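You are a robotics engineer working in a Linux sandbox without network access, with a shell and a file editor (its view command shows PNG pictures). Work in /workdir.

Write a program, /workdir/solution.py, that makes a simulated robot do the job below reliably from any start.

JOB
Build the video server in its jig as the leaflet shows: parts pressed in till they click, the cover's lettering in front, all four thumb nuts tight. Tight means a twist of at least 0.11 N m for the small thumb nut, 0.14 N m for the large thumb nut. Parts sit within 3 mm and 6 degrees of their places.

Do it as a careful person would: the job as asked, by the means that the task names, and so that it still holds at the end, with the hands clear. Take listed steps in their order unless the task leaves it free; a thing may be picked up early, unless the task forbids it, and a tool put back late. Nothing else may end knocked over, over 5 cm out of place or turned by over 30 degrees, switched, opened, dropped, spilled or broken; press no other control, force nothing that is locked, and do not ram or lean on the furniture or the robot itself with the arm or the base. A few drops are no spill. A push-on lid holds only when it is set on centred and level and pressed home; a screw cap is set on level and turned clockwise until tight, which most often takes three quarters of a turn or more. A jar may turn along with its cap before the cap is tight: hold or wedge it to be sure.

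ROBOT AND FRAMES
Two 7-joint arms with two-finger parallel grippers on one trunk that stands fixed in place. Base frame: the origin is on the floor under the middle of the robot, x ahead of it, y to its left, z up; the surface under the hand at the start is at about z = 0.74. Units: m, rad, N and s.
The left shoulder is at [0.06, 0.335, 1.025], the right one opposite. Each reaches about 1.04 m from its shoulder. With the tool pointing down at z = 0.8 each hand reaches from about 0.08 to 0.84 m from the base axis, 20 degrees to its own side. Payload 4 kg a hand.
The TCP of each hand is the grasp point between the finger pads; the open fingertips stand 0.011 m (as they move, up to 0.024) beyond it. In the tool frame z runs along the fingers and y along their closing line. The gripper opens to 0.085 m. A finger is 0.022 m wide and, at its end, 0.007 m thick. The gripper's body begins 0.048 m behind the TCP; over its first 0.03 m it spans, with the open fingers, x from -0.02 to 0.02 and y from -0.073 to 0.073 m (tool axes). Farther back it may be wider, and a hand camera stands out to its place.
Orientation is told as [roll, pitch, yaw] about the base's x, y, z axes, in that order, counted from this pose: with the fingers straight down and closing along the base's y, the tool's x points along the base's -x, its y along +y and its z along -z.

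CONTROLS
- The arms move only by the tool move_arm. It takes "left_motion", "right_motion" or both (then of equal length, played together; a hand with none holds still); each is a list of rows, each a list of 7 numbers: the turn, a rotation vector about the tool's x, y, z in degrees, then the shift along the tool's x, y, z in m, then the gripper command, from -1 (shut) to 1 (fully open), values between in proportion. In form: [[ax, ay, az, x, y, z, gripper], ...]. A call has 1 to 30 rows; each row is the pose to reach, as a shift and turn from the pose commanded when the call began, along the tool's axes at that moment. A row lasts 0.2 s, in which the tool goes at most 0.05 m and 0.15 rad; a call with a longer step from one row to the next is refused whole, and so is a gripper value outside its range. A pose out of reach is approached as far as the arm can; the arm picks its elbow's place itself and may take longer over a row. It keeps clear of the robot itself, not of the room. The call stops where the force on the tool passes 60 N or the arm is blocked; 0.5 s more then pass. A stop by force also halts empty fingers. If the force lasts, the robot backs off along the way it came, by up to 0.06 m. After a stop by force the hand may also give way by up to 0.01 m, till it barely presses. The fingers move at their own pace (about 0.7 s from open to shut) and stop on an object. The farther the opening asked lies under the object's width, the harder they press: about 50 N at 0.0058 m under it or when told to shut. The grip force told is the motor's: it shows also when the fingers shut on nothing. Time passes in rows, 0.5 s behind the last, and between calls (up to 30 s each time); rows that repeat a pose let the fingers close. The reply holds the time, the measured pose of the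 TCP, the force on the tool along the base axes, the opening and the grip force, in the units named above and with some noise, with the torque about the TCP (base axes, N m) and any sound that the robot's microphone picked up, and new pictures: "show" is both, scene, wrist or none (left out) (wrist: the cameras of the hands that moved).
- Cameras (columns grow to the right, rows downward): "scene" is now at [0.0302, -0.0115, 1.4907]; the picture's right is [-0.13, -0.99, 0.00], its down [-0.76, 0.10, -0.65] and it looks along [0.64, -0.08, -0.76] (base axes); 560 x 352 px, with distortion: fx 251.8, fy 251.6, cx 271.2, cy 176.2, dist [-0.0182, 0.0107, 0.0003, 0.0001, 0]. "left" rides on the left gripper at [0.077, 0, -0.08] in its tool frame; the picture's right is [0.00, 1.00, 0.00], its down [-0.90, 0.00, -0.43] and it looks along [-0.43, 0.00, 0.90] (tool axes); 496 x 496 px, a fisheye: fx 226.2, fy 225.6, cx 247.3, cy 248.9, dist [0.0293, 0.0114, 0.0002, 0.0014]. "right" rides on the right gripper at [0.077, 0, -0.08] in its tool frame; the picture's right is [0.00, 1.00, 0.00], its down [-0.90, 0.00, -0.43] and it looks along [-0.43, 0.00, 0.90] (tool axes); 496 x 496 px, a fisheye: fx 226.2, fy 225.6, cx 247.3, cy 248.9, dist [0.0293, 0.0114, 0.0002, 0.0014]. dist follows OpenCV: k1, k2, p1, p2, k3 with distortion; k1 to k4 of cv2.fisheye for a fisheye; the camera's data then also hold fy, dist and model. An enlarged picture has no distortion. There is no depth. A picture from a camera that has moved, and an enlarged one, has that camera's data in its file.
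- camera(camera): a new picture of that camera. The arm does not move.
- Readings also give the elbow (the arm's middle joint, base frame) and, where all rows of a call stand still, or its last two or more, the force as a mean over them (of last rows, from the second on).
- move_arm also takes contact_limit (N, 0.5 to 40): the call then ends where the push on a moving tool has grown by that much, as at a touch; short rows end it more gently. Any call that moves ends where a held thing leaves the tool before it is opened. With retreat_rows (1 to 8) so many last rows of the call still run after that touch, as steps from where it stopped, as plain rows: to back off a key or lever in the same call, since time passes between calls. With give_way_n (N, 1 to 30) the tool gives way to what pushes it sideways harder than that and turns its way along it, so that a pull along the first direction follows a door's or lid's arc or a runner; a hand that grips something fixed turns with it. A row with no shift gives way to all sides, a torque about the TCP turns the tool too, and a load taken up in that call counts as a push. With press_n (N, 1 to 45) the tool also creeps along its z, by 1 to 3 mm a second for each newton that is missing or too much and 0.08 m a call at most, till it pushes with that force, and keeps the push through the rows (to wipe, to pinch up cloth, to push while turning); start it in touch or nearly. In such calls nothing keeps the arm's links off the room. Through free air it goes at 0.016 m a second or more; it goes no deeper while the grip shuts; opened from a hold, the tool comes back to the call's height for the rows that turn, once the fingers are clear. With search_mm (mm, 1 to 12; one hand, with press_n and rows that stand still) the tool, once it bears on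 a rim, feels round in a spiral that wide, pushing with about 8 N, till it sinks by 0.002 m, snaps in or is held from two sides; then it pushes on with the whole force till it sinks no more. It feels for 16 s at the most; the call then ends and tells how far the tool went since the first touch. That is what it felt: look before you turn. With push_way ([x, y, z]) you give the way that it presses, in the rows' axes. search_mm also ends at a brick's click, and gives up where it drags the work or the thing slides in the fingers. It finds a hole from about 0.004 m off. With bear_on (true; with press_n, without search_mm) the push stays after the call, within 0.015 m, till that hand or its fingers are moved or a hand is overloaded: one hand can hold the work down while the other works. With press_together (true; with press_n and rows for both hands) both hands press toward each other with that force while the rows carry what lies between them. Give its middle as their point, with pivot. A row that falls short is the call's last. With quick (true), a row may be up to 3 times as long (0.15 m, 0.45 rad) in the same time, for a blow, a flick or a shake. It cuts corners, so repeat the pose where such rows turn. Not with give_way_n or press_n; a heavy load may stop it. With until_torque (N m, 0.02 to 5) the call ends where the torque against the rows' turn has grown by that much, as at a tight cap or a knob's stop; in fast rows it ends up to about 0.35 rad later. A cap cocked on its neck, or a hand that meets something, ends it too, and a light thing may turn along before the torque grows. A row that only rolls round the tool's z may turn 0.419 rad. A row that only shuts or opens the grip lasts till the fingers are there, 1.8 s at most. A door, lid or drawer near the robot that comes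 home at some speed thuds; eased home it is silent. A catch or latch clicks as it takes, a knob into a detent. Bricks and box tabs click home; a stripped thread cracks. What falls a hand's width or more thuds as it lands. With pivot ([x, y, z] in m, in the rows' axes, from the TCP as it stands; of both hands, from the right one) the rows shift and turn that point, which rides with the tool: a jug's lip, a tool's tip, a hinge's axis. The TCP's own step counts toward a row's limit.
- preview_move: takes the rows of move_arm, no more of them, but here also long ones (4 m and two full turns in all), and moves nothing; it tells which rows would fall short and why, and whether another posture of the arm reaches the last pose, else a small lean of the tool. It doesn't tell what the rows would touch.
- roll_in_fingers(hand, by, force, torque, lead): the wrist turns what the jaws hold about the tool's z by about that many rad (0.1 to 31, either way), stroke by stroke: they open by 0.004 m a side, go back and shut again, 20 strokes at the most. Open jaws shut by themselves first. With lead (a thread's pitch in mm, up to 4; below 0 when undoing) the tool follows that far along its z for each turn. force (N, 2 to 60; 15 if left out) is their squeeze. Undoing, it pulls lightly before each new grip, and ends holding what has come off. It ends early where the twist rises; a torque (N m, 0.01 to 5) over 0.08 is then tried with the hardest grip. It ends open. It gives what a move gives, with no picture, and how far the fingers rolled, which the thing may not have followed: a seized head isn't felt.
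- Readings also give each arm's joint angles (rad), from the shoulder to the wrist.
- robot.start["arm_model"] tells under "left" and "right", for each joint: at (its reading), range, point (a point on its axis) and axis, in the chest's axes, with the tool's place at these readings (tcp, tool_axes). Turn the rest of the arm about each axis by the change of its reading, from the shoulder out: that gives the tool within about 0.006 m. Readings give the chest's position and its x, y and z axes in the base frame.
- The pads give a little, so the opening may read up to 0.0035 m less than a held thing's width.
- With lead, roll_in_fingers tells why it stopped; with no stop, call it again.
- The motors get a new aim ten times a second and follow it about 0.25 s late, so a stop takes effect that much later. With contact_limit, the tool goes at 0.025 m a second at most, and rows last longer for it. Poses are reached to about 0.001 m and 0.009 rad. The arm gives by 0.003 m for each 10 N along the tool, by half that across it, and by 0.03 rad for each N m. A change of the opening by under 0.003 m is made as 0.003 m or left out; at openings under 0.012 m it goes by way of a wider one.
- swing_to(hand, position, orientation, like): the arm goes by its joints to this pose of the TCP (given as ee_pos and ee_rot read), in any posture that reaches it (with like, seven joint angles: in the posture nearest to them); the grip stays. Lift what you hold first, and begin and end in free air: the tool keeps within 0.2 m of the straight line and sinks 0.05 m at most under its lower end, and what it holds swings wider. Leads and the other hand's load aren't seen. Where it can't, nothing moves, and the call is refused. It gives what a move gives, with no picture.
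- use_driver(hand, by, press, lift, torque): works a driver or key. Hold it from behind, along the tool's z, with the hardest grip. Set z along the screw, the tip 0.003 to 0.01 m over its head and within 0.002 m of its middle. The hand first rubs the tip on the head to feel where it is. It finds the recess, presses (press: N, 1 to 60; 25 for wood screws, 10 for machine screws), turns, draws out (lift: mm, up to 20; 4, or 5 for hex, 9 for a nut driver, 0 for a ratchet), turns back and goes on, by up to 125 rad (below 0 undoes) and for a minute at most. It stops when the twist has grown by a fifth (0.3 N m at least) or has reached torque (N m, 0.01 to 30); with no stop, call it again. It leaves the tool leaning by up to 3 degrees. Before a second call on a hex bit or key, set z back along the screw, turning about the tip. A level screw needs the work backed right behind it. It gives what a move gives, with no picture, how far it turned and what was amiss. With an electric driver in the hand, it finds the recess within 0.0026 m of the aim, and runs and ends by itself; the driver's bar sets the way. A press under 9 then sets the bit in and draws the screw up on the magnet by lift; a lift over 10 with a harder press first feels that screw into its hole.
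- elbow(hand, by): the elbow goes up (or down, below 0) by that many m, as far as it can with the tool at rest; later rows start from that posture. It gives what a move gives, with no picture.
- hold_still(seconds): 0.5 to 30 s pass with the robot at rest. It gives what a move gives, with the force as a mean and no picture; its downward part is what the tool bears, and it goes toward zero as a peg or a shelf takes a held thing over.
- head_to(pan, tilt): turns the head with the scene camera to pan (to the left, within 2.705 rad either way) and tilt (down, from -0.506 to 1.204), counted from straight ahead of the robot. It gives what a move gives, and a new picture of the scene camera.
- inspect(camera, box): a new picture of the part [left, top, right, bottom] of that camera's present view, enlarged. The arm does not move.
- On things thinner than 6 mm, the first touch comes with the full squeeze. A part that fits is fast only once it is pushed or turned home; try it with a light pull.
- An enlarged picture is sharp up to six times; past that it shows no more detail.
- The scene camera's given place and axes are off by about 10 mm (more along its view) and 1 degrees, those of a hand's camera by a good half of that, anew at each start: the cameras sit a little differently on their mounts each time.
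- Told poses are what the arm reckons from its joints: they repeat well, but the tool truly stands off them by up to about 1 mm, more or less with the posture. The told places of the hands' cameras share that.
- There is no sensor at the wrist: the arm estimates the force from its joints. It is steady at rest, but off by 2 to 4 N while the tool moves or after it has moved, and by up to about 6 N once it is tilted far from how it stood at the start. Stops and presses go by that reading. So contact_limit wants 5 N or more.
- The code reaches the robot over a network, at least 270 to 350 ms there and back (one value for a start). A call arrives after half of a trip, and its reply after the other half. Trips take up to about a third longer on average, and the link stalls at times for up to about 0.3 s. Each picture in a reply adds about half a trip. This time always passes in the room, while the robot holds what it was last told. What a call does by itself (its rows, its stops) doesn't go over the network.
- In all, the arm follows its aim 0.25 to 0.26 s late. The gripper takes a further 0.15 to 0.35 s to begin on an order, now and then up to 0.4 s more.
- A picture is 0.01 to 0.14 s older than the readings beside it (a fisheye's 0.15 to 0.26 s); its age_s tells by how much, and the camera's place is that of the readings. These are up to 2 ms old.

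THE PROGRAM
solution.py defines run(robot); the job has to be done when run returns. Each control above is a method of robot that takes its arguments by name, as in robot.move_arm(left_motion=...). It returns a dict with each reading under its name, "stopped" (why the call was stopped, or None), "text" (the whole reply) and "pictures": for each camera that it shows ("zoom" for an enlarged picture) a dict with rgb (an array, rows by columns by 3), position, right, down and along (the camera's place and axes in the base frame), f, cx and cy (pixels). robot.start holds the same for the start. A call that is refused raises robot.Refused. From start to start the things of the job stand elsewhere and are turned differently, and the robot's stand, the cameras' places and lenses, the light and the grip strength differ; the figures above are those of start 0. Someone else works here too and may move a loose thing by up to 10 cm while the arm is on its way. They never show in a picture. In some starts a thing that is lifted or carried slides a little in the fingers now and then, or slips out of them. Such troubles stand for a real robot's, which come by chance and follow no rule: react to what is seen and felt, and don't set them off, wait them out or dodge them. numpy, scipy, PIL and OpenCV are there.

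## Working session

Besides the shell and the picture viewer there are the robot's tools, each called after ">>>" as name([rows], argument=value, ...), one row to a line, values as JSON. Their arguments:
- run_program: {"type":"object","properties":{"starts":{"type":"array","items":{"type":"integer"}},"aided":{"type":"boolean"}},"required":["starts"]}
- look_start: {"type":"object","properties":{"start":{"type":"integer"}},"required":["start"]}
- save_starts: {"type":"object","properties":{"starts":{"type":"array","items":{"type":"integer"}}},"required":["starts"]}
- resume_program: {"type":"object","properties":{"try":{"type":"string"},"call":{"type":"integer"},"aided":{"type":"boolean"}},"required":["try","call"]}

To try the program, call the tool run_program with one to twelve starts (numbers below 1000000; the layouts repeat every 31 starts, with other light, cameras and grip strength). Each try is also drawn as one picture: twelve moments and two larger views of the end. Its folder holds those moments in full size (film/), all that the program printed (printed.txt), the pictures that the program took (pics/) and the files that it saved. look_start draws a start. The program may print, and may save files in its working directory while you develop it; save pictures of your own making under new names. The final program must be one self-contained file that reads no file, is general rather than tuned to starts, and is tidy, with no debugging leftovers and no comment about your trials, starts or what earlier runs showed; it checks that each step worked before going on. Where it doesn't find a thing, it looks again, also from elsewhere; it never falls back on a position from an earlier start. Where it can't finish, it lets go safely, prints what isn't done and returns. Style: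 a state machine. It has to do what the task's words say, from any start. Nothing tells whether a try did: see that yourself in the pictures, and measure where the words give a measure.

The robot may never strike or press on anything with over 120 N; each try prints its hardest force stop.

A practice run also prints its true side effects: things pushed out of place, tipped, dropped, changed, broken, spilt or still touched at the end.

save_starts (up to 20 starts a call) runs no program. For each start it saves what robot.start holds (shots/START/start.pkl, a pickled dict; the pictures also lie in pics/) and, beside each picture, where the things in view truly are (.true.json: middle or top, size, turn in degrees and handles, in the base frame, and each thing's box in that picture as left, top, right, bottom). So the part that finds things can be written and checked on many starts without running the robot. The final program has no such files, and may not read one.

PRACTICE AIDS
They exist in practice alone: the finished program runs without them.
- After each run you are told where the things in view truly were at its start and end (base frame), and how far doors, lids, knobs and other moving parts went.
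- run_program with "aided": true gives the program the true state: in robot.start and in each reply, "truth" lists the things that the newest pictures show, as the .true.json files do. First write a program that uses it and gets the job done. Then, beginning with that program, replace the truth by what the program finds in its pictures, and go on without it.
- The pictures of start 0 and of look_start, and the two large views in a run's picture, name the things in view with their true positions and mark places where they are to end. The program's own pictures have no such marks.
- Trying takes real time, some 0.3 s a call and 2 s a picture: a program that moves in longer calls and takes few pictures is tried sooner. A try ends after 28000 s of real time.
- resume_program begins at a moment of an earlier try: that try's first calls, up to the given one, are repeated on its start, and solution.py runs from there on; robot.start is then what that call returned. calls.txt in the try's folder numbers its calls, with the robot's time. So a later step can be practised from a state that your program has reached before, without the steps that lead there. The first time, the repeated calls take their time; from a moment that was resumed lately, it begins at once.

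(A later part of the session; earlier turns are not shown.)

```bash
cd /workdir && sed -n '360,$p' runs/023_start8/log.txt | cut -c1-250 | grep -v 'roll_in_fingers\|# rolled\|# recognise\|== ' | head -50; echo; grep 'roll_in_fingers' runs/023_start8/log.txt | cut -c1-330 | awk '{k=$0; sub(/^\[[0-9]* [0-9]*s\]/,"",k); if(k!=p) print; p=k}' | head -30
```

```text
[439 1324s] # stroke [ 548.49    2.03  792.64  140.05 -113.07    0.  ] 2.05
[453 1382s] # check small thumb nut 0.77 [0.14 0.06 0.02 0.17 0.13 0.  ] err [0.64 1.07 1.23] tilt 0/0
[457 1390s] # plan power block left tool [ 0.   17.11 40.12] z [ 0.   -0.5  -0.87] y [1. 0. 0.] w 32.0  [ 8.  76.  11.6] tilts [60, 30]
[459 1398s] # pregrasp power block 0.88 [-0.58 -0.19 -0.07  0.03  0.09 -0.17] err [0.64 1.5  0.71] tilt 90/90
[461 1404s] # gripped power block 0.0319 0.032 43.3
[464 1411s] # in hand power block 0.85 [-0.24  0.29  0.19 -0.04 -0.29  0.1 ] err [1.46 0.83 0.48] tilt 0/1
[464 1411s] # server 0.65 [ 0.38  0.98 -0.21  0.02 -0.04 -0.03]
[467 1417s]     move_arm {'contact_limit': 7} stopped in row 8 (left hand): CONTACT 
[467 1417s] # down power block [-0.05 -0.93  1.36 -0.37 -0.17  0.03] F [-1.5 -0.2  1.4] w 0.0319
[468 1419s] # pressed 14 [-0.3   0.2  -0.4  -0.29  0.    0.06] F [-1.3  -0.79 11.08] w 0.0319
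[469 1421s]     move_arm {'press_n': 24, 'push_way': [0.58, -0.17, 0.8]}  {'heard': 'snap'}
[469 1421s] # pressed 24 [ 0.1   0.2  -1.6  -0.57 -0.15  0.14] F [-0.7  -0.83 21.05] w 0.0319
[470 1423s] # pressed 5 [ 0.2   0.   -1.5  -0.11  0.   -0.  ] F [-0.94 -1.27 11.6 ] w 0.0319
[472 1426s]     off left 2 [-1.    1.2  -4.8   0.57  0.35  0.14] F [-1.3  0.  -0.1] w 0.0369 0.2
[472 1426s]     short left [-1.    1.2  -4.8   0.57  0.35  0.14] [-0.295, 1.497, -1.632, 1.435, -1.857, -1.173, 0.461] margin 1.0
[473 1426s] # check power block 0.84 [ 0.02 -0.35 -0.01 -0.41  0.32  0.3 ] err [1.19 0.83 0.71] tilt 0/0
[474 1432s]     move_arm {}  {'left hand out of reach, approached as far as the arm can': 'row 21 (row 21: joint 7 at its end (1 is at the shoulder); short by 0.01 m and 0.052 rad)'}
[474 1432s]     off left 24 [-0.14 -9.69 94.54  0.03  1.64  2.67] F [-2.2  0.1 -1.3] w 0.0369 0.0
[474 1432s]     short left [-0.14 -9.69 94.54  0.03  1.64  2.67] [-0.517, 1.651, -2.4, 1.023, -1.511, -1.995, 3.065] margin 1.0
[474 1432s] !! TROUBLE the hand did not get through: None
[475 1434s]     move_arm {}  {'left hand out of reach, approached as far as the arm can': 'row 1 (row 1: joint 7 at its end (1 is at the shoulder); short by 0.002 m and 0.122 rad)'}
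[475 1434s]     off left 17 [-19.13 -16.17  92.62 -22.15  54.11  80.98] F [-1.9  0.2 -1.2] w 0.0369 0.0
[475 1434s]     short left [-19.13 -16.17  92.62 -22.15  54.11  80.98] [-0.517, 1.653, -2.4, 1.025, -1.511, -1.995, 3.063] margin 1.0
[475 1434s] !! TROUBLE the hand did not get through: None
[476 1435s]     move_arm {}  {'left hand out of reach, approached as far as the arm can': 'row 1 (row 1: joint 7 at its end (1 is at the shoulder); short by 0.002 m and 0.122 rad)'}
[476 1435s]     off left 17 [-19.03 -16.17  92.72 -22.15  54.11  80.98] F [-2.1  0.3 -1.6] w 0.0369 0.1
[476 1435s]     short left [-19.03 -16.17  92.72 -22.15  54.11  80.98] [-0.517, 1.653, -2.4, 1.025, -1.511, -1.995, 3.063] margin 1.0
[476 1435s] !! TROUBLE the hand did not get through: None
[477 1436s]     move_arm {}  {'left hand out of reach, approached as far as the arm can': 'row 1 (row 1: joint 7 at its end (1 is at the shoulder); short by 0.002 m and 0.122 rad)'}
[477 1436s]     off left 17 [-19.03 -16.17  92.72 -22.15  54.11  80.98] F [-1.9  0.3 -1.6] w 0.0369 0.0
[477 1436s]     short left [-19.03 -16.17  92.72 -22.15  54.11  80.98] [-0.517, 1.653, -2.4, 1.025, -1.511, -1.995, 3.063] margin 1.0
[477 1436s] !! TROUBLE the hand did not get through: None
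[478 1437s]     move_arm {}  {'left hand out of reach, approached as far as the arm can': 'row 1 (row 1: joint 7 at its end (1 is at the shoulder); short by 0.016 m and 0.105 rad)'}
[478 1437s]     off left 10 [ 70.5  138.03 -18.42   0.16  30.41  55.35] F [-2.2  0.4 -1.6] w 0.0369 0.0
[478 1437s]     short left [ 70.5  138.03 -18.42   0.16  30.41  55.35] [-0.518, 1.653, -2.4, 1.031, -1.513, -1.995, 3.056] margin 1.0
[478 1437s] !! TROUBLE the hand did not get through: None
[479 1438s]     move_arm {}  {'left hand out of reach, approached as far as the arm can': 'row 1 (row 1: joint 7 at its end (1 is at the shoulder); short by 0.002 m and 0.122 rad)'}
[479 1438s]     off left 17 [-20.43 -17.17  93.12 -22.15  54.11  80.98] F [-2.3  0.5 -1.8] w 0.0369 0.0
[479 1438s]     short left [-20.43 -17.17  93.12 -22.15  54.11  80.98] [-0.517, 1.653, -2.4, 1.031, -1.513, -1.995, 3.056] margin 1.0
[479 1438s] !! TROUBLE the hand did not get through: None
[480 1439s]     move_arm {}  {'left hand out of reach, approached as far as the arm can': 'row 1 (row 1: joint 7 at its end (1 is at the shoulder); short by 0.002 m and 0.122 rad)'}
[480 1439s]     off left 17 [-20.43 -17.17  93.12 -22.15  54.11  80.98] F [-2.1  0.4 -1.5] w 0.0369 0.0
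[480 1439s]     short left [-20.43 -17.17  93.12 -22.15  54.11  80.98] [-0.517, 1.653, -2.4, 1.031, -1.513, -1.995, 3.056] margin 1.0
[480 1439s] !! TROUBLE the hand did not get through: None
[481 1440s]     move_arm {}  {'left hand out of reach, approached as far as the arm can': 'row 1 (row 1: joint 7 at its end (1 is at the shoulder); short by 0.002 m and 0.122 rad)'}
[481 1440s]     off left 17 [-20.43 -17.17  93.12 -22.15  54.11  80.98] F [-2.3  0.3 -1.7] w 0.0369 0.1
[481 1440s]     short left [-20.43 -17.17  93.12 -22.15  54.11  80.98] [-0.517, 1.653, -2.4, 1.031, -1.513, -1.995, 3.056] margin 1.0
[481 1440s] !! TROUBLE the hand did not get through: None
[482 1442s]     move_arm {}  {'left hand out of reach, approached as far as the arm can': 'row 1 (row 1: joint 7 at its end (1 is at the shoulder); short by 0.015 m and 0.105 rad)'}
[482 1442s]     off left 10 [ 69.2  136.63 -18.02  -0.01  29.88  54.93] F [-1.6  0.5 -1.2] w 0.0369 0.0

[101 333s]     roll_in_fingers {'hand': 'left', 'by': 3.2, 'lead': 0.8, 'torque': 0.22} the jaws are shut, and hold nothing {'fingers rolled': 0.0, 'strokes': 0}
[152 465s]     roll_in_fingers {'hand': 'right', 'by': 3.2, 'lead': 0.8, 'torque': 0.22}  {'fingers rolled': 3.194, 'strokes': 2}
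[154 490s]     roll_in_fingers {'hand': 'right', 'by': 3.2, 'lead': 0.8, 'torque': 0.22} the twist at the wrist rose to the torque asked for {'fingers rolled': 0.209, 'strokes': 2}
[156 515s]     roll_in_fingers {'hand': 'right', 'by': 3.2, 'lead': 0.8, 'torque': 0.22} the twist at the wrist rose to the torque asked for {'fingers rolled': 0.314, 'strokes': 2}
[158 541s]     roll_in_fingers {'hand': 'right', 'by': 3.2, 'lead': 0.8, 'torque': 0.22} the twist at the wrist rose to the torque asked for {'fingers rolled': 0.367, 'strokes': 2}
[160 568s]     roll_in_fingers {'hand': 'right', 'by': 3.2, 'lead': 0.8, 'torque': 0.22} the twist at the wrist rose to the torque asked for {'fingers rolled': 0.384, 'strokes': 2}
[162 594s]     roll_in_fingers {'hand': 'right', 'by': 3.2, 'lead': 0.8, 'torque': 0.22} the twist at the wrist rose to the torque asked for {'fingers rolled': 0.541, 'strokes': 2}
[175 625s]     roll_in_fingers {'hand': 'right', 'by': 3.2, 'lead': 0.8, 'torque': 0.22} the grip shut on nothing {'fingers rolled': 0.0, 'strokes': 0}
[177 630s]     roll_in_fingers {'hand': 'right', 'by': 3.2, 'lead': 0.8, 'torque': 0.22} the jaws are shut, and hold nothing {'fingers rolled': 0.0, 'strokes': 0}
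[346 1053s]     roll_in_fingers {'hand': 'right', 'by': 3.2, 'lead': 0.8, 'torque': 0.22} the twist at the wrist rose to the torque asked for {'fingers rolled': 0.524, 'strokes': 2}
[348 1067s]     roll_in_fingers {'hand': 'right', 'by': 3.2, 'lead': 0.8, 'torque': 0.22} the twist at the wrist rose to the torque asked for {'fingers rolled': 0.017, 'strokes': 2}
[394 1216s]     roll_in_fingers {'hand': 'right', 'by': 2.0500000000000003, 'lead': 0.8, 'torque': 0.22} the jaws are shut, and hold nothing {'fingers rolled': 0.0, 'strokes': 0}
[447 1348s]     roll_in_fingers {'hand': 'left', 'by': 2.0500000000000003, 'lead': 0.8, 'torque': 0.22}  {'fingers rolled': 2.059, 'strokes': 2}
[449 1367s]     roll_in_fingers {'hand': 'left', 'by': 2.0500000000000003, 'lead': 0.8, 'torque': 0.22} the twist at the wrist rose to the torque asked for {'fingers rolled': 1.065, 'strokes': 3}
[451 1380s]     roll_in_fingers {'hand': 'left', 'by': 2.0500000000000003, 'lead': 0.8, 'torque': 0.22} the twist at the wrist rose to the torque asked for {'fingers rolled': 0.017, 'strokes': 2}
```

```bash
cd /workdir && cat src/c_cam.py src/e_fit.py src/f_find.py
```

```text
# ---------------------------------------------------------------- pictures

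def camera_pose(data):
    axes = np.array([data['right'], data['down'], data['along']], float).T
    return pose(data['position'], Rotation.from_matrix(axes).as_matrix())


class View:
    """An enlarged picture, which is a pinhole view, with the hand as it stood."""

    def __init__(self, data, told, tool=None, hand=None, cast=1.0):
        self.rgb = np.asarray(data['rgb'])
        self.f, self.centre = data['f'], np.array([data['cx'], data['cy']], float)
        self.pose, self.told, self.tool, self.hand, self.cast = told, told, tool, hand, cast
        self.size = np.array(self.rgb.shape[1::-1])
        self._smoothed = {}

    def smooth(self, width):
        width = round(width * 2 + 0.4) / 2
        if width not in self._smoothed:
            self._smoothed[width] = cv2.GaussianBlur(self.rgb.astype(np.float32), (0, 0), width)
        return self._smoothed[width]

    def project(self, points):
        local = (np.asarray(points) - self.pose[:3, 3]) @ self.pose[:3, :3]
        return self.centre + self.f * local[..., :2] / np.maximum(local[..., 2:], 1e-3)

    def rays(self, pixels):
        flat = (np.asarray(pixels, float) - self.centre) / self.f
        return unit(np.concatenate([flat, np.ones_like(flat[..., :1])], -1) @ self.pose[:3, :3].T)

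    def on_level(self, pixels, z):
        rays = self.rays(pixels)
        return self.pose[:3, 3] + rays * (z - self.pose[2, 3]) / np.minimum(rays[..., 2:], -0.02)

    def holds(self, pixels, border=2):
        return np.all((pixels >= border) & (pixels <= self.size - 1 - border), axis=-1)


# ---------------------------------------------------------------- fitting models to pictures

COLOURS = dict(mat=(124, 142, 155), table=(185, 173, 149), green=(55, 120, 70), black=(50, 48, 48), hole=(12, 12, 12),
               cream=(190, 180, 160), white=(215, 210, 205), brass=(200, 160, 60), yellow=(225, 175, 50),
               blue=(55, 80, 150), teal=(45, 105, 105), steel=(150, 147, 140))
TINT_FIRST = np.eye(3) - 0.75 / 3


def expected_step(a, b):
    """Which way the colour changes from paint a to paint b; zero where gloss leaves that open."""
    if a == b or a not in COLOURS or b not in COLOURS:
        return np.zeros(3)
    if 'steel' in (a, b) and not {a, b} & {'hole', 'brass', 'green', 'teal'}:
        return np.zeros(3)
    return unit(np.subtract(COLOURS[b], COLOURS[a]) @ TINT_FIRST)


def sample(image, pixels):
    flat = pixels.reshape(len(pixels), -1, 2).astype(np.float32)
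    values = cv2.remap(image, flat[..., 0], flat[..., 1], cv2.INTER_LINEAR, borderMode=cv2.BORDER_REPLICATE)
    return values.reshape(pixels.shape[:-1] + image.shape[2:])


class Outline:
    """The edges of a model that a view shows, and the steps of colour found across them."""

    def __init__(self, view, solid, T, others=None, spacing=6.0):
        self.view, eye = view, view.pose[:3, 3]
        placed = solid.at(T)
        pixel = np.linalg.norm(placed.centre.mean(0) - eye) / view.f
        points, ways, owners = placed.edges(eye, spacing * pixel)
        pixels = view.project(points)
        along = view.project(points + ways * MM) - pixels
        keep = view.holds(pixels, 4) & (np.linalg.norm(along, axis=1) > 0.25 * MM / pixel)
        points, ways, owners, pixels = points[keep], ways[keep], owners[keep], pixels[keep]
        across = unit(along[keep])[:, ::-1] * [1, -1]
        scene = placed if others is None else placed + others
        rays = view.rays(np.concatenate([pixels - 0.5 * across, pixels + 0.5 * across]))
        depth, piece, normal = (a.reshape(2, len(points), *a.shape[1:]) for a in scene.cast(eye, rays))
        paint = np.where(piece < 0, 'none', scene.paint[piece])
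        ahead = np.linalg.norm(points - eye, axis=1) - depth
        own = ((piece == owners) & (np.abs(ahead) < 6 * pixel)).any(0) & (ahead < 6 * pixel).all(0)
        differs = (paint[0] != paint[1]) | ((normal[0] * normal[1]).sum(1) < 0.8) | (ahead.min(0) < -3 * MM)
        keep = own & differs & (paint != 'hand').all(0) & (placed.paint[owners] != 'plain')
        home = inverse(T)
        self.points, self.ways = apply(home, points[keep]), ways[keep] @ home[:3, :3].T
        self.paints, self.owners = paint[:, keep].T, owners[keep]
        self.pixels, self.across = pixels[keep], across[keep]
        pairs, which = np.unique(self.paints, axis=0, return_inverse=True)
        self.expected = np.array([expected_step(a, b) for a, b in pairs]).reshape(-1, 3)[which.ravel()]

    def __len__(self):
        return len(self.points)

    def search(self, seen, reach):
        """Looks for steps of colour up to reach pixels to each side, the model standing at seen before the camera."""
        self.pixels = self.locate(seen)
        along = unit(self.locate(seen, self.ways * MM) - self.pixels)
        self.across = along[:, ::-1] * [1, -1]
        stride = max(1.0, reach / 12)
        steps = np.arange(-math.ceil(reach / stride) - 2, math.ceil(reach / stride) + 3) * stride
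        grid = (self.pixels[:, None, None] + steps[:, None, None] * self.across[:, None, None]
                + np.array([-2, 0, 2])[:, None] * along[:, None, None])
        colours = sample(self.view.smooth(0.8 * stride), grid).mean(2)
        change = colours[:, 2:] - colours[:, :-2]
        slope = np.linalg.norm(change, axis=2)
        before, middle, after = slope[:, :-2], slope[:, 1:-1], slope[:, 2:]
        contrast = middle / (colours[:, 2:-2].mean(2) + 25)
        weight = np.where((middle >= before) & (middle > after), contrast ** 2 / (contrast ** 2 + 0.1 ** 2), 0)
        weight *= np.clip(1 + 2.5 * (unit(change[:, 1:-1] @ TINT_FIRST) * self.expected[:, None]).sum(2), 0.05, 1)
        place = steps[2:-2] + 0.5 * stride * (before - after) / np.minimum(before - 2 * middle + after, -1e-6)
        best = np.argsort(-weight, axis=1)[:, :5]
        self.found = np.clip(np.take_along_axis(place, best, 1), -2 * reach, 2 * reach)
        self.weight = np.take_along_axis(weight, best, 1) * self.view.holds(self.pixels)[:, None]

    def locate(self, seen, shift=0.0):
        local = apply(seen, self.points + shift)
        return self.view.centre + self.view.f * local[:, :2] / np.maximum(local[:, 2:], 1e-3)

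    def misfit(self, seen, spread):
        """For each point: how far the picture's edge lies off, and how much that counts."""
        apart = self.found - ((self.locate(seen) - self.pixels) * self.across).sum(1)[:, None]
        share = self.weight * np.exp(-0.5 * (apart / spread) ** 2)
        total = share.sum(1) + 1e-9
        return (share * apart).sum(1) / total, total / (total + 0.25), share.max(1)

    def slopes(self, seen):
        """How the points move across their edges as the model is nudged in the camera's axes."""
        local = apply(seen, self.points)
        depth = np.maximum(local[:, 2:], 1e-3)
        push = self.view.f / depth * np.c_[self.across, -(self.across * local[:, :2] / depth).sum(1)]
        return np.c_[push, np.cross(local - seen[:3, 3], push)]


def adjust(terms, spreads, reach):
    """Least squares on edges. A term is (view, solid, others, place): place(x) gives the poses of camera and
    model for the unknowns x, which start at 0 and have these spreads. Returns x and the share of edges met."""
    spreads = np.asarray(spreads, float)
    x = np.zeros(len(spreads))

    def seen(place, x):
        camera, T = place(x)
        return inverse(camera) @ T

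    widths = [reach / 2.2 ** k for k in range(6) if reach / 2.2 ** k > 0.7 * MM] + [0.5 * MM]
    for width in widths:
        outlines = []
        for view, solid, others, place in terms:
            view.pose, T = place(x)
            scale = view.f / np.linalg.norm(T[:3, 3] - view.pose[:3, 3])
            outline = Outline(view, solid, T, others, 6.0 if width < MM else 10.0)
            if len(outline) >= 8:
                outline.search(seen(place, x), max(4.0, 1.3 * width * scale))
                outlines.append((outline, place, max(1.0, 0.5 * width * scale)))
        if not outlines:
            return x, 0.0
        for shrink in (1.0, 1.0, 0.8, 0.8, 0.6, 0.6):
            matrix, vector = np.diag(1 / spreads ** 2), -x / spreads ** 2
            for outline, place, spread in outlines:
                now = seen(place, x)
                apart, trust, _ = outline.misfit(now, max(0.9, spread * shrink))
                chain = np.stack([offset(seen(place, x + step), now) for step in np.eye(len(x)) * 1e-6], 1) / 1e-6
                slopes = outline.slopes(now) @ chain
                trust = trust * min(1.0, 100 / len(outline)) / spread ** 2
                matrix += slopes.T @ (slopes * trust[:, None])
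                vector += slopes.T @ (trust * apart)
            x = x + np.linalg.solve(matrix, vector)
    for view, _, _, place in terms:
        view.pose = place(x)[0]
    met = [outline.misfit(seen(place, x), 1.3 * spread)[2] for outline, place, spread in outlines]
    return x, float(np.concatenate(met).mean())



# ---------------------------------------------------------------- finding models by their colours

# For each paint, ranges of tone: mean and spread of log brightness, of red against blue, and of green.
TONES = dict(
    mat=[(5.02, -0.21, 0.02, 0.21, 0.05, 0.02), (4.6, -0.15, 0.02, 0.3, 0.07, 0.025)],
    table=[(5.19, 0.19, 0.03, 0.21, 0.05, 0.02), (4.8, 0.24, 0.04, 0.3, 0.07, 0.025)],
    green=[(4.72, -0.06, 0.30, 0.30, 0.07, 0.11), (4.43, -0.17, 0.56, 0.25, 0.08, 0.09),
           (4.1, -0.18, 0.36, 0.25, 0.08, 0.09)],
    black=[(3.7, -0.02, 0.01, 0.45, 0.12, 0.04), (4.45, 0.03, 0.0, 0.3, 0.06, 0.025)],
    hole=[(4.2, 0.01, 0.0, 0.8, 0.10, 0.03)],
    cream=[(5.09, 0.10, 0.02, 0.35, 0.06, 0.02)],
    white=[(5.2, 0.05, 0.03, 0.5, 0.07, 0.04)],
    brass=[(5.63, 0.03, 0.03, 0.2, 0.11, 0.04), (5.46, 0.55, 0.19, 0.19, 0.22, 0.05),
           (4.7, 0.85, 0.17, 0.48, 0.18, 0.04)],
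    yellow=[(4.68, 1.0, 0.23, 0.37, 0.17, 0.06), (5.14, 0.79, 0.18, 0.2, 0.14, 0.04)],
    blue=[(4.65, -0.52, -0.09, 0.3, 0.14, 0.025), (5.06, -0.27, -0.05, 0.16, 0.06, 0.02)],
    teal=[(4.4, -0.3, 0.11, 0.4, 0.11, 0.04), (4.06, -0.49, 0.19, 0.38, 0.08, 0.05)],
    steel=[(4.62, 0.0, 0.02, 0.35, 0.13, 0.025), (5.42, 0.01, 0.0, 0.31, 0.06, 0.02)])
PAINTS = list(TONES)


def tone(rgb):
    red, green, blue = np.moveaxis(rgb, -1, 0)
    light = (red + green + blue) / 3 + 15
    return np.stack([np.log(light), (red - blue) / light, (green - (red + blue) / 2) / light], -1)


def likelihood(tones, paint):
    """Log likelihood of these tones for a paint, against tones of any sort."""
    ranges = [-0.5 * np.square((tones - t[:3]) / t[3:]).sum(-1) - np.log(np.prod(t[3:]) / 0.03)
              for t in np.float32(TONES[paint])]
    return np.max(ranges, 0)


def pixel_grid(low, high, count):
    us, vs = (np.linspace(a, b, 2 * count + 1)[1::2] for a, b in zip(low, high))
    return np.stack(np.meshgrid(us, vs), -1).reshape(-1, 2)


def paints_seen(view, solid, count=62):
    """The paint that the solid shows at each cell of a coarse grid over the view."""
    piece = solid.cast(view.pose[:3, 3], view.rays(pixel_grid((0, 0), view.size, count)))[1]
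    return np.where(piece < 0, 'none', solid.paint[piece]).reshape(count, count)


def colour_cast(view, seen, ground):
    """The factors that give the mat or the table its usual colour, in a view that shows mostly it there."""
    coarse = cv2.resize(view.rgb, seen.shape, interpolation=cv2.INTER_AREA)
    return np.array(COLOURS[ground]) / (np.median(coarse[seen == ground], 0) + 1)


def balanced(view, seen):
    """The picture at half size, without its camera's cast, as bright as mat and table usually are."""
    image = np.float32(cv2.resize(view.rgb, None, fx=0.5, fy=0.5, interpolation=cv2.INTER_AREA) * view.cast)
    tones = tone(cv2.resize(image, seen.shape, interpolation=cv2.INTER_AREA))
    excess = []
    for ground in ('mat', 'table'):
        usual = tone(np.array(COLOURS[ground], float))
        excess += list(tones[(seen == ground) & (np.abs(tones[..., 1] - usual[1]) < 0.08), 0] - usual[0])
    return image * np.float32(math.exp(-np.median(excess))) if len(excess) > 60 else image


class Evidence:
    """For each paint, how much better it explains each pixel of a view than the known things do."""

    def __init__(self, view, known):
        self.view, self.known, self._edges = view, known, {}
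        seen = paints_seen(view, known)
        tones = tone(balanced(view, seen))
        maps = np.stack([likelihood(tones, paint) for paint in PAINTS])

        def region(paint):
            wide = cv2.dilate(np.uint8(seen == paint), np.ones((3, 3), np.uint8))
            return cv2.resize(wide, tones.shape[1::-1], interpolation=cv2.INTER_NEAREST) > 0

        explained = np.maximum(np.max([maps[PAINTS.index(paint)] for paint in ('mat', 'table')], 0) - 3, -1.0)
        for paint in set(seen.ravel()):
            shown = {'plain': 'steel'}.get(paint, paint)
            if shown in PAINTS:
                explained = np.where(region(paint), np.maximum(explained, maps[PAINTS.index(shown)]), explained)
        self.maps = np.tanh((maps - explained) / 3) * ~(region('hand') | region('print'))

    def edges(self, slack):
        if slack not in self._edges:
            self._edges[slack] = edge_maps(self.view, slack)
        return self._edges[slack]

    def of(self, solid):
        return self.maps[[PAINTS.index(paint) for paint in set(solid.paint) & set(PAINTS)]].max(0)

    def score(self, solid, shifts, rim):
        """Summed evidence for the solid at each of these shifts, and the area that it rests on."""
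        view, eye = self.view, self.view.pose[:3, 3]
        outline = view.project(solid.corners())
        border = 0.12 * np.ptp(outline, axis=0).mean()
        low, high = outline.min(0) - border, outline.max(0) + border
        rays = view.rays(pixel_grid(low, high, 20))
        depth, piece, _ = solid.cast(eye, rays)
        inside = piece >= 0
        if not inside.any():
            return np.zeros(len(shifts)), 0.0
        around = (cv2.dilate(np.uint8(inside).reshape(20, 20), np.ones((5, 5), np.uint8)).ravel() > 0) & ~inside
        depth[around] = depth[inside].mean()
        used = inside | around
        paints = np.array([PAINTS.index({'plain': 'steel'}.get(paint, paint)) for paint in solid.paint])
        pixels = view.project(eye + rays[used] * depth[used, None] + shifts[:, None])
        u, v = np.moveaxis(np.clip(pixels, 0, view.size - 1).astype(int) // 2, -1, 0)
        values = np.where(inside[used], self.maps[paints[piece[used]], v, u], rim[v, u]) * view.holds(pixels)
        area = np.prod(high - low) / 400 * (depth[inside].mean() / view.f) ** 2
        return values.sum(1) * area, inside.sum() * area


def scan(evidences, solid, guesses, span, step):
    """Slides each guess over its level. Returns (summed evidence, mean evidence, pose), the best first."""
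    steps = np.arange(-round(span / step), round(span / step) + 1) * step
    shifts = np.stack(np.meshgrid(steps, steps, [0.0]), -1).reshape(-1, 3)
    rims = [-0.5 * np.maximum(evidence.of(solid), 0) for evidence in evidences]
    results = []
    for T in guesses:
        totals, areas = zip(*(evidence.score(solid.at(T), shifts, rim) for evidence, rim in zip(evidences, rims)))
        total = np.sum(totals, 0)
        results.append((total.max(), total.max() / (sum(areas) + 1e-9), shifted(T, shifts[total.argmax()])))
    return sorted(results, key=lambda result: -result[0])


def edge_maps(view, slack):
    """For eight directions, how plain an edge of that direction is within slack pixels of each pixel."""
    image = view.smooth(1.0)
    across, down = (cv2.Sobel(image, cv2.CV_32F, *order, scale=0.25) for order in ((1, 0), (0, 1)))
    xx, xy, yy = (across * across).sum(2), (across * down).sum(2), (down * down).sum(2)
    power = (xx + yy) / (image.mean(2) + 25) ** 2
    strength, angle = power / (power + 0.12 ** 2), np.arctan2(2 * xy, xx - yy)
    kernel = np.ones((2 * slack + 1,) * 2, np.uint8)
    return np.stack([cv2.dilate(strength * np.maximum(np.cos(angle - k * math.pi / 4), 0) ** 2, kernel)
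                     for k in range(8)])


def snap(evidences, solid, T, span, swing, step=2 * MM):
    """Slides and turns the solid a little over its level till its edges meet the most edges of the pictures.

    Returns the share that they meet there, and that pose."""
    steps = np.arange(-round(span / step), round(span / step) + 1) * step
    shifts = np.stack(np.meshgrid(steps, steps, [0.0]), -1).reshape(-1, 1, 3)
    middle = solid.at(T).corners().mean(0)
    turning = math.ceil(swing * np.linalg.norm((solid.at(T).corners() - middle)[:, :2], axis=1).max() / step)
    turns = [pose(middle) @ spin(a) @ pose(-middle) @ T for a in np.linspace(-swing, swing, 2 * turning + 1)]
    totals, count = np.zeros((len(turns), len(shifts))), 1
    for evidence in evidences:
        view = evidence.view
        outline = Outline(view, solid, T, evidence.known, 8.0)
        if len(outline):
            maps = evidence.edges(round(0.5 * step * view.f / np.linalg.norm(middle - view.pose[:3, 3])))
            bins = np.round(np.arctan2(*outline.across.T[::-1]) * 8 / math.pi).astype(int) % 8
            count += len(outline)
            every = slice(None, None, 1 + len(outline) // 250)
            for total, turned in zip(totals, turns):
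                pixels = view.project(apply(turned, outline.points[every]) + shifts)
                u, v = np.moveaxis(np.clip(pixels + 0.5, 0, view.size - 1).astype(int), -1, 0)
                total += (maps[bins[every], v, u] * view.holds(pixels)).sum(1) * every.step
    best_turn, best_shift = np.unravel_index(totals.argmax(), totals.shape)
    return totals.max() / count, shifted(turns[best_turn], shifts[best_shift, 0])


# How far a thing may be from where it is expected: spreads of its shifts and of its turns.
LEVEL = (0.005, 0.005, 0.001, 0.005, 0.005, 0.1)
LOOSE = (0.005, 0.005, 0.005, 0.2, 0.2, 0.1)
LYING = (0.002, 0.002, 0.0004, 0.005, 0.005, 0.03)
HELD = (0.001, 0.0004, 0.0005, 0.004, 0.01, 0.004)
SLID = (0.003, 0.0004, 0.003, 0.004, 0.1, 0.004)
GUIDED = (0.001, 0.001, 0.003, 0.02, 0.02, 0.02)
IN_JIG = (0.001, 0.001, 0.0005, 0.002, 0.002, 0.005)


def fit(views, solid, T, others, reach, spreads, pivot=None):
    """How large a share of the solid's edges the views show, and its pose near T at which they do.

    The spreads tell how far it may shift along and turn about the pivot's axes. Each camera has play along its
    line of sight, so that a thing which looks a little too large is not taken to be nearer."""
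    corners = solid.at(T).corners()
    if pivot is None:
        pivot = pose(corners.mean(0))

    def placed(x):
        return pivot @ nudged(np.eye(4), x[:6]) @ inverse(pivot) @ T

    def term(index, view):
        sight = pivot[:3, 3] - view.told[:3, 3]
        axes = turn(swing_between(UP, unit(sight)))
        across = 0.3 * MM if len(views) > 1 else 0.01 * MM
        along = np.linalg.norm(sight) * 0.5 * MM / min(0.1, np.ptp(corners, axis=0).max())
        play = axes * [across, across, along]
        return (view, solid, others + view.hand,
                lambda x: (shifted(view.told, play @ x[6 + 3 * index:9 + 3 * index]), placed(x)))

    x, share = adjust([term(*pair) for pair in enumerate(views)], [*spreads] + [1.0] * 3 * len(views), reach)
    for view in views:
        view.pose = view.told
    return share, placed(x)


def ground_under(known, place, radius):
    """Points of the highest known surfaces round this place."""
    eye = np.array([place[0], place[1], 5.0])
    rays = unit(np.c_[pixel_grid(eye[:2] - radius, eye[:2] + radius, 15), np.full(225, place[2])] - eye)
    return eye + rays * np.minimum(known.cast(eye, rays)[0], 5.0)[:, None]


def supports(known, kind, place):
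    """Frames on which a part may lie at this place: level ones, and a sloping one where the ground has a step."""
    level = np.r_[place[:2], ground_under(known, place, 0.3 * kind.size[:2].min())[:, 2].max()]
    ground = ground_under(known, place, 0.7 * kind.radius) - level
    ground = ground[np.abs(ground[:, 2]) < 15 * MM]
    if len(ground) < 20 or np.ptp(ground[:, 2]) < 2 * MM:
        return [pose(level)]
    *slope, height = np.linalg.lstsq(np.c_[ground[:, :2], np.ones(len(ground))], ground[:, 2], rcond=None)[0]
    normal = unit(np.r_[np.negative(slope), 1.0])
    usual = np.median(ground[:, 2])
    return ([pose(level)] + [pose(level + UP * usual)] * int(abs(usual) > 3 * MM)
            + [pose(level + UP * (height + 2 * MM), turn(swing_between(UP, normal)))])


def laid(kind, up, yaw):
    """The pose of a part that lies on the origin with one of its own directions up."""
    rotation = turn(UP * yaw) @ turn(swing_between(up, UP))
    middle, lowest = rotation @ kind.middle, (kind.solid.corners() @ rotation[2]).min()
    return pose(-np.array([middle[0], middle[1], lowest]), rotation)


def seeds(evidences, kind, count):
    """Places where the pictures show the most of the part's colours that nothing known explains."""
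    peaks = []
    for evidence in evidences:
        view, eye = evidence.view, evidence.view.pose[:3, 3]
        reach = evidence.known.cast(eye, view.pose[None, :3, 2])[0][0]
        width = max(1.5, 0.2 * kind.radius * view.f / reach)
        shown = np.maximum(evidence.of(kind.solid[:1]), 0) + 0.3 * np.maximum(evidence.of(kind.solid), 0)
        blurred = cv2.GaussianBlur(shown, (0, 0), width)
        tops = (blurred == cv2.dilate(blurred, np.ones((int(3 * width) | 1,) * 2, np.uint8))) & (blurred > 0.04)
        for v, u in zip(*np.nonzero(tops)):
            ray = view.rays([[2 * u + 0.5, 2 * v + 0.5]])
            depth = evidence.known.cast(eye, ray)[0][0]
            if depth < 1:
                peaks.append((blurred[v, u], eye + ray[0] * (depth + 0.5 * kind.size[2] / ray[0, 2])))
    places = []
    for _, place in sorted(peaks, key=lambda peak: -peak[0]):
        if all(np.linalg.norm((place - other)[:2]) > 0.7 * kind.radius for other in places):
            places.append(place)
    return places[:count]


def guesses_at(evidences, kind, known, place):
    """For each way in which the part may lie at this place, the poses that its colours suit best."""
    step = np.clip(8 * MM / kind.radius, 0.1, 0.35)
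    grounds = supports(known, kind, place)
    for ground in grounds:
        for up in kind.rests:
            lies = [ground @ laid(kind, up, yaw)
                    for yaw in np.arange(0, 2 * math.pi / (kind.turns if up[2] else 1), step)]
            chosen = []
            for total, _, T in scan(evidences, kind.solid, lies, 0.6 * kind.radius, 0.1 * kind.radius):
                if len(chosen) < (4 if kind.turns == 1 else 2) and all(kind.apart(T, U)[1] > 0.6 for U in chosen):
                    chosen.append(T)
                    yield total / len(evidences), T, len(grounds) > 1, ground[2, 2] == 1


def detect(evidences, kind, known, expected=None):
    """Fits of the part, where it is expected and where its colours show: (merit, share of edges met, pose),
    the best first."""
    def facing(place):
        near = [e for e in evidences if e.view.holds(e.view.project(place), -kind.radius * e.view.f)]
        return sorted(near, key=lambda e: np.linalg.norm(e.view.project(place) - e.view.size / 2))[:3]

    def merit(near, share, T, level):
        return share + 0.5 * scan(near, kind.solid, [T], 0, MM)[0][1] + kind.habit(T) - 0.05 * (not level)

    guesses = []
    for place in seeds(evidences, kind, 6):
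        near = facing(place)
        if near:
            guesses += [(near, *guess) for guess in guesses_at(near, kind, known, place)]
    rough = []
    for near, _, T, uneven, level in sorted(guesses, key=lambda guess: -guess[1] * (1 + 5 * kind.habit(guess[2])))[:14]:
        share, T = snap(near, kind.solid, T, max(4 * MM, 0.12 * kind.radius), 0.15, np.clip(kind.radius / 25, MM, 2 * MM))
        rough.append((merit(near, share, T, level), near, T, uneven, level))
    starts = [entry[1:] for entry in sorted(rough, key=lambda entry: -entry[0])[:4]]
    if expected is not None and facing(apply(expected, kind.middle)):
        starts.append((facing(apply(expected, kind.middle)), expected, True, True))
    results = []
    for near, T, uneven, level in starts:
        views = [e.view for e in near]
        share, T = fit(views, kind.solid, T, known, 2.5 * MM, LEVEL) if level else (0.0, T)
        if uneven:
            loose = fit(views, kind.solid, T, known, 5 * MM, LOOSE)
            if loose[0] > share + 0.08:
                share, T = loose
        results.append((merit(near, share, T, level), share, T))
    return sorted(results, key=lambda result: -result[0])
```

```bash
cd /workdir && awk -F'[][ ]' '($2>=60 && $2<=104) || ($2>=141 && $2<=178) || ($2>=289 && $2<=297)|| ($2>=339 && $2<=349)' runs/023_start8/log.txt | grep -v '== \(choose\|plan\|recover\|secure\)' | cut -c1-210; sed -n '99,103p;172,177p' runs/023_start8/calls.txt | cut -c1-300
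```

```text
[60 182s] == align main board
[62 185s] # in hand main board 0.75 [-0.12  0.8  -0.56 -0.11 -0.06  0.14] err [1.28 1.16 0.81] tilt 1/0
[62 185s] # server 0.69 [-0.03 -0.22  0.32 -0.07 -0.02 -0.1 ]
[62 185s] == insert main board
[66 192s]     move_arm {'contact_limit': 7} stopped in row 11 (right hand): CONTACT 
[66 192s] # down main board [ 0.72 -0.34 -0.64 -0.07 -0.08 -0.08] F [-1.1 -1.2  3.5] w 0.0456
[68 195s] == check main board
[69 195s] # check main board 0.75 [-0.32 -0.12 -0.67  0.03  0.12 -0.21] err [0.61 1.45 0.63] tilt 0/0
[69 195s] == locate small thumb nut
[74 210s] # recognise small thumb nut 1.14/0.83 1.14/0.83 0.75/0.59 err [0.51 1.54 1.85] tilt 0/0
[74 210s] # plan small thumb nut left tool [-0.   -0.   28.08] z [ 0.  0. -1.] y [-0.87  0.5   0.  ] w 15.0  [32.01 -5.99 16.6 ] tilts [0, 0]
[74 210s] == grip small thumb nut
[76 217s] # pregrasp small thumb nut 0.77 [ 0.28 -0.09  0.   -0.04  0.04 -0.  ] err [0.79 1.45 1.85] tilt 0/0
[78 222s] # gripped small thumb nut 0.0155 0.015 43.6
[79 223s] == align small thumb nut
[81 227s] # in hand small thumb nut 0.8 [-0.    0.07 -0.02  0.   -0.03  0.  ] err [0.47 1.07 1.95] tilt 0/0
[81 227s] # server 0.75 [-0.06 -0.64  0.15 -0.05 -0.06 -0.12]
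[81 227s] == insert small thumb nut
[83 232s]     move_arm {'contact_limit': 7} stopped in row 8 (left hand): CONTACT 
[83 232s] # down small thumb nut [ 0.22  0.23 -0.35  0.11 -0.12  0.15] F [0.5 0.5 1. ] w 0.0155
[85 235s] == check small thumb nut
[86 235s] # check small thumb nut 0.75 [-0.14  0.23  0.09 -0.09 -0.2  -0.  ] err [0.79 1.22 1.81] tilt 0/0
[86 235s] == screw small thumb nut
[86 235s] # stroke [612.82 -74.78 793.14 127.55 127.01   0.  ] 4.9
[101 333s]     roll_in_fingers {'hand': 'left', 'by': 3.2, 'lead': 0.8, 'torque': 0.22} the jaws are shut, and hold nothing {'fingers rolled': 0.0, 'strokes': 0}
[101 333s] # rolled small thumb nut [-0.14 -0.43  2.43 -0.   -0.17 -0.17] F [0.21 0.41 1.78] w 0.0
[103 338s]     roll_in_fingers {'hand': 'left', 'by': 3.2, 'lead': 0.8, 'torque': 0.22} the jaws are shut, and hold nothing {'fingers rolled': 0.0, 'strokes': 0}
[103 338s] # rolled small thumb nut [-0.14 -0.33  2.43 -0.   -0.23  0.34] F [ 0.67 -0.01  0.71] w 0.0
[141 425s] !! TROUBLE the small thumb nut did not get tight
[141 425s] == locate small thumb nut
[147 443s] # recognise small thumb nut 0.92/0.81 0.91/0.81 0.56/0.58 err [ 1.69  1.33 -0.06] tilt 0/0
[147 443s] == screw small thumb nut
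[147 443s] # stroke [ 613.69  -74.67  793.14   16.46 -179.25   -0.  ] 4.9
[152 465s]     roll_in_fingers {'hand': 'right', 'by': 3.2, 'lead': 0.8, 'torque': 0.22}  {'fingers rolled': 3.194, 'strokes': 2}
[152 465s] # rolled small thumb nut [ -2.29  -0.63  -0.64  -0.32  -0.23 176.59] F [ 1.77 -0.57  1.12] w 0.0245
[154 490s]     roll_in_fingers {'hand': 'right', 'by': 3.2, 'lead': 0.8, 'torque': 0.22} the twist at the wrist rose to the torque asked for {'fingers rolled': 0.209, 'strokes': 2}
[154 490s] # rolled small thumb nut [ -2.19  -0.93  -0.64   0.29  -0.4  169.3 ] F [ 0.01 -0.31  2.82] w 0.0236
[156 515s]     roll_in_fingers {'hand': 'right', 'by': 3.2, 'lead': 0.8, 'torque': 0.22} the twist at the wrist rose to the torque asked for {'fingers rolled': 0.314, 'strokes': 2}
[156 515s] # rolled small thumb nut [ -1.99  -0.63  -1.64   1.16  -1.12 160.58] F [-0.28 -0.8   0.96] w 0.0236
[158 541s]     roll_in_fingers {'hand': 'right', 'by': 3.2, 'lead': 0.8, 'torque': 0.22} the twist at the wrist rose to the torque asked for {'fingers rolled': 0.367, 'strokes': 2}
[158 541s] # rolled small thumb nut [ -1.79  -1.03  -2.24   2.25  -0.58 157.99] F [-0.87  0.49  2.78] w 0.0248
[160 568s]     roll_in_fingers {'hand': 'right', 'by': 3.2, 'lead': 0.8, 'torque': 0.22} the twist at the wrist rose to the torque asked for {'fingers rolled': 0.384, 'strokes': 2}
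[160 568s] # rolled small thumb nut [ -1.39  -0.83  -2.94   2.58  -0.66 154.15] F [-0.72  0.41  1.76] w 0.0248
[162 594s]     roll_in_fingers {'hand': 'right', 'by': 3.2, 'lead': 0.8, 'torque': 0.22} the twist at the wrist rose to the torque asked for {'fingers rolled': 0.541, 'strokes': 2}
[162 594s] # rolled small thumb nut [  -1.29   -1.23   -2.44   -3.08    1.3  -178.47] F [ 0.56 -1.36  0.79] w 0.0245
[164 600s] !! TROUBLE the small thumb nut did not get tight
[164 600s] == locate small thumb nut
[168 608s] # recognise small thumb nut 0.93/0.82 0.93/0.82 0.92/0.81 err [ 1.47  0.94 -0.38] tilt 0/0
[168 608s] == screw small thumb nut
[168 608s] # stroke [ 612.47  -75.06  793.14   16.46 -179.25   -0.  ] 4.9
[175 625s]     roll_in_fingers {'hand': 'right', 'by': 3.2, 'lead': 0.8, 'torque': 0.22} the grip shut on nothing {'fingers rolled': 0.0, 'strokes': 0}
[175 625s] # rolled small thumb nut [-0.17 -0.64  1.36 -0.07  0.39 -0.18] F [-0.08 -0.06  4.99] w 0.0
[177 630s]     roll_in_fingers {'hand': 'right', 'by': 3.2, 'lead': 0.8, 'torque': 0.22} the jaws are shut, and hold nothing {'fingers rolled': 0.0, 'strokes': 0}
[177 630s] # rolled small thumb nut [-0.17 -0.44  1.36 -0.07  0.39 -0.18] F [ 0.77 -0.41  3.42] w 0.0
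[289 906s] # recognise small thumb nut 0.99/0.87 0.98/0.86 0.57/0.58 err [ 0.2   0.44 -0.86] tilt 0/0
[289 906s] == screw small thumb nut
[289 906s] # stroke [ 612.2   -75.55  793.14   16.46 -179.25   -0.  ] 4.9
[295 922s]     roll_in_fingers {'hand': 'right', 'by': 3.2, 'lead': 0.8, 'torque': 0.22} the jaws are shut, and hold nothing {'fingers rolled': 0.0, 'strokes': 0}
[295 922s] # rolled small thumb nut [ 0.4   0.15  1.66 -0.36  0.34  0.39] F [-0.27  0.22  3.85] w 0.0
[297 927s]     roll_in_fingers {'hand': 'right', 'by': 3.2, 'lead': 0.8, 'torque': 0.22} the jaws are shut, and hold nothing {'fingers rolled': 0.0, 'strokes': 0}
[297 927s] # rolled small thumb nut [ 0.6   0.15  1.86 -0.33  0.23 -0.07] F [-0.64 -0.47  2.55] w 0.0
[339 1019s] # recognise small thumb nut 0.93/0.82 0.92/0.82 0.91/0.82 err [ 0.67  0.61 -0.17] tilt 0/0
[339 1019s] == screw small thumb nut
[339 1019s] # stroke [ 612.67  -75.38  793.14   16.46 -179.25   -0.  ] 4.9
[346 1053s]     roll_in_fingers {'hand': 'right', 'by': 3.2, 'lead': 0.8, 'torque': 0.22} the twist at the wrist rose to the torque asked for {'fingers rolled': 0.524, 'strokes': 2}
[346 1053s] # rolled small thumb nut [ -0.67  -0.02  -1.04  -0.02  -0.17 -33.47] F [ 0.09 -1.55  1.47] w 0.0239
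[348 1067s]     roll_in_fingers {'hand': 'right', 'by': 3.2, 'lead': 0.8, 'torque': 0.22} the twist at the wrist rose to the torque asked for {'fingers rolled': 0.017, 'strokes': 2}
[348 1067s] # rolled small thumb nut [-0.67  0.18 -1.14  0.05 -0.28 -0.93] F [-1.04 -1.77  2.  ] w 0.0245
[349 1068s] == check small thumb nut
99 319.9 s move_arm
100 330.3 s move_arm
101 333.4 s roll_in_fingers
102 335.1 s move_arm
103 337.8 s roll_in_fingers
172 619.4 s move_arm
173 621.3 s move_arm
174 622.4 s move_arm
175 624.8 s roll_in_fingers
176 626.6 s move_arm
177 629.6 s roll_in_fingers
```

```bash
cd /workdir && ls runs | tail -30 | tr '\n' ' '; echo; for r in runs/02*_start* runs/01[5-9]_start*; do [ -f $r/log.txt ] && grep -H '# touch\|# tuned' $r/log.txt | cut -c1-150; done | head -50
```

```text
008_start19 009_start19 010_start0 010_start1 010_start10 010_start12 010_start16 010_start18 010_start3 010_start4 010_start5 010_start8 011_start19 011_start2 011_start5 012_start2 013_start2 013_start5 014_start19 014_start2 015_start19 016_start19 017_start19 018_start19 019_start19 020_start19 021_start19 022_start19 023_start0 023_start8 
runs/023_start0/log.txt:[15 29s] # tuned right [581.55 -70.43 748.24   0.01  -0.1   -0.08] 0.797
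runs/023_start0/log.txt:[17 43s] # touch 0.7493 [-0.3  1.4  0.9]
runs/023_start0/log.txt:[18 44s] # tuned right [581.46 -70.48 749.28   0.01  -0.11  -0.04] 0.7967
runs/023_start0/log.txt:[31 74s] # tuned left [580.4  -70.64 748.76  -0.04  -0.07  -0.07] 0.8284
runs/023_start0/log.txt:[33 85s] # touch 0.7485 [-1.2  0.   0.9]
runs/023_start0/log.txt:[34 86s] # tuned left [580.43 -70.66 748.5   -0.04  -0.07  -0.01] 0.8284
runs/023_start8/log.txt:[15 32s] # tuned right [581.23 -68.07 747.52   0.17  -0.07   0.2 ] 0.8428
runs/023_start8/log.txt:[17 46s] # touch 0.7491 [ 0.  -1.2  3.6]
runs/023_start8/log.txt:[18 48s] # tuned right [581.08 -68.17 749.07   0.17  -0.08   0.27] 0.8425
runs/023_start8/log.txt:[31 80s] # tuned left [580.5  -68.75 748.31   0.11  -0.01   0.02] 0.8206
runs/023_start8/log.txt:[33 91s] # touch 0.7483 [ 0.4 -0.5  0. ]
runs/023_start8/log.txt:[34 92s] # tuned left [580.5  -68.76 748.29   0.11  -0.01   0.02] 0.8207
```

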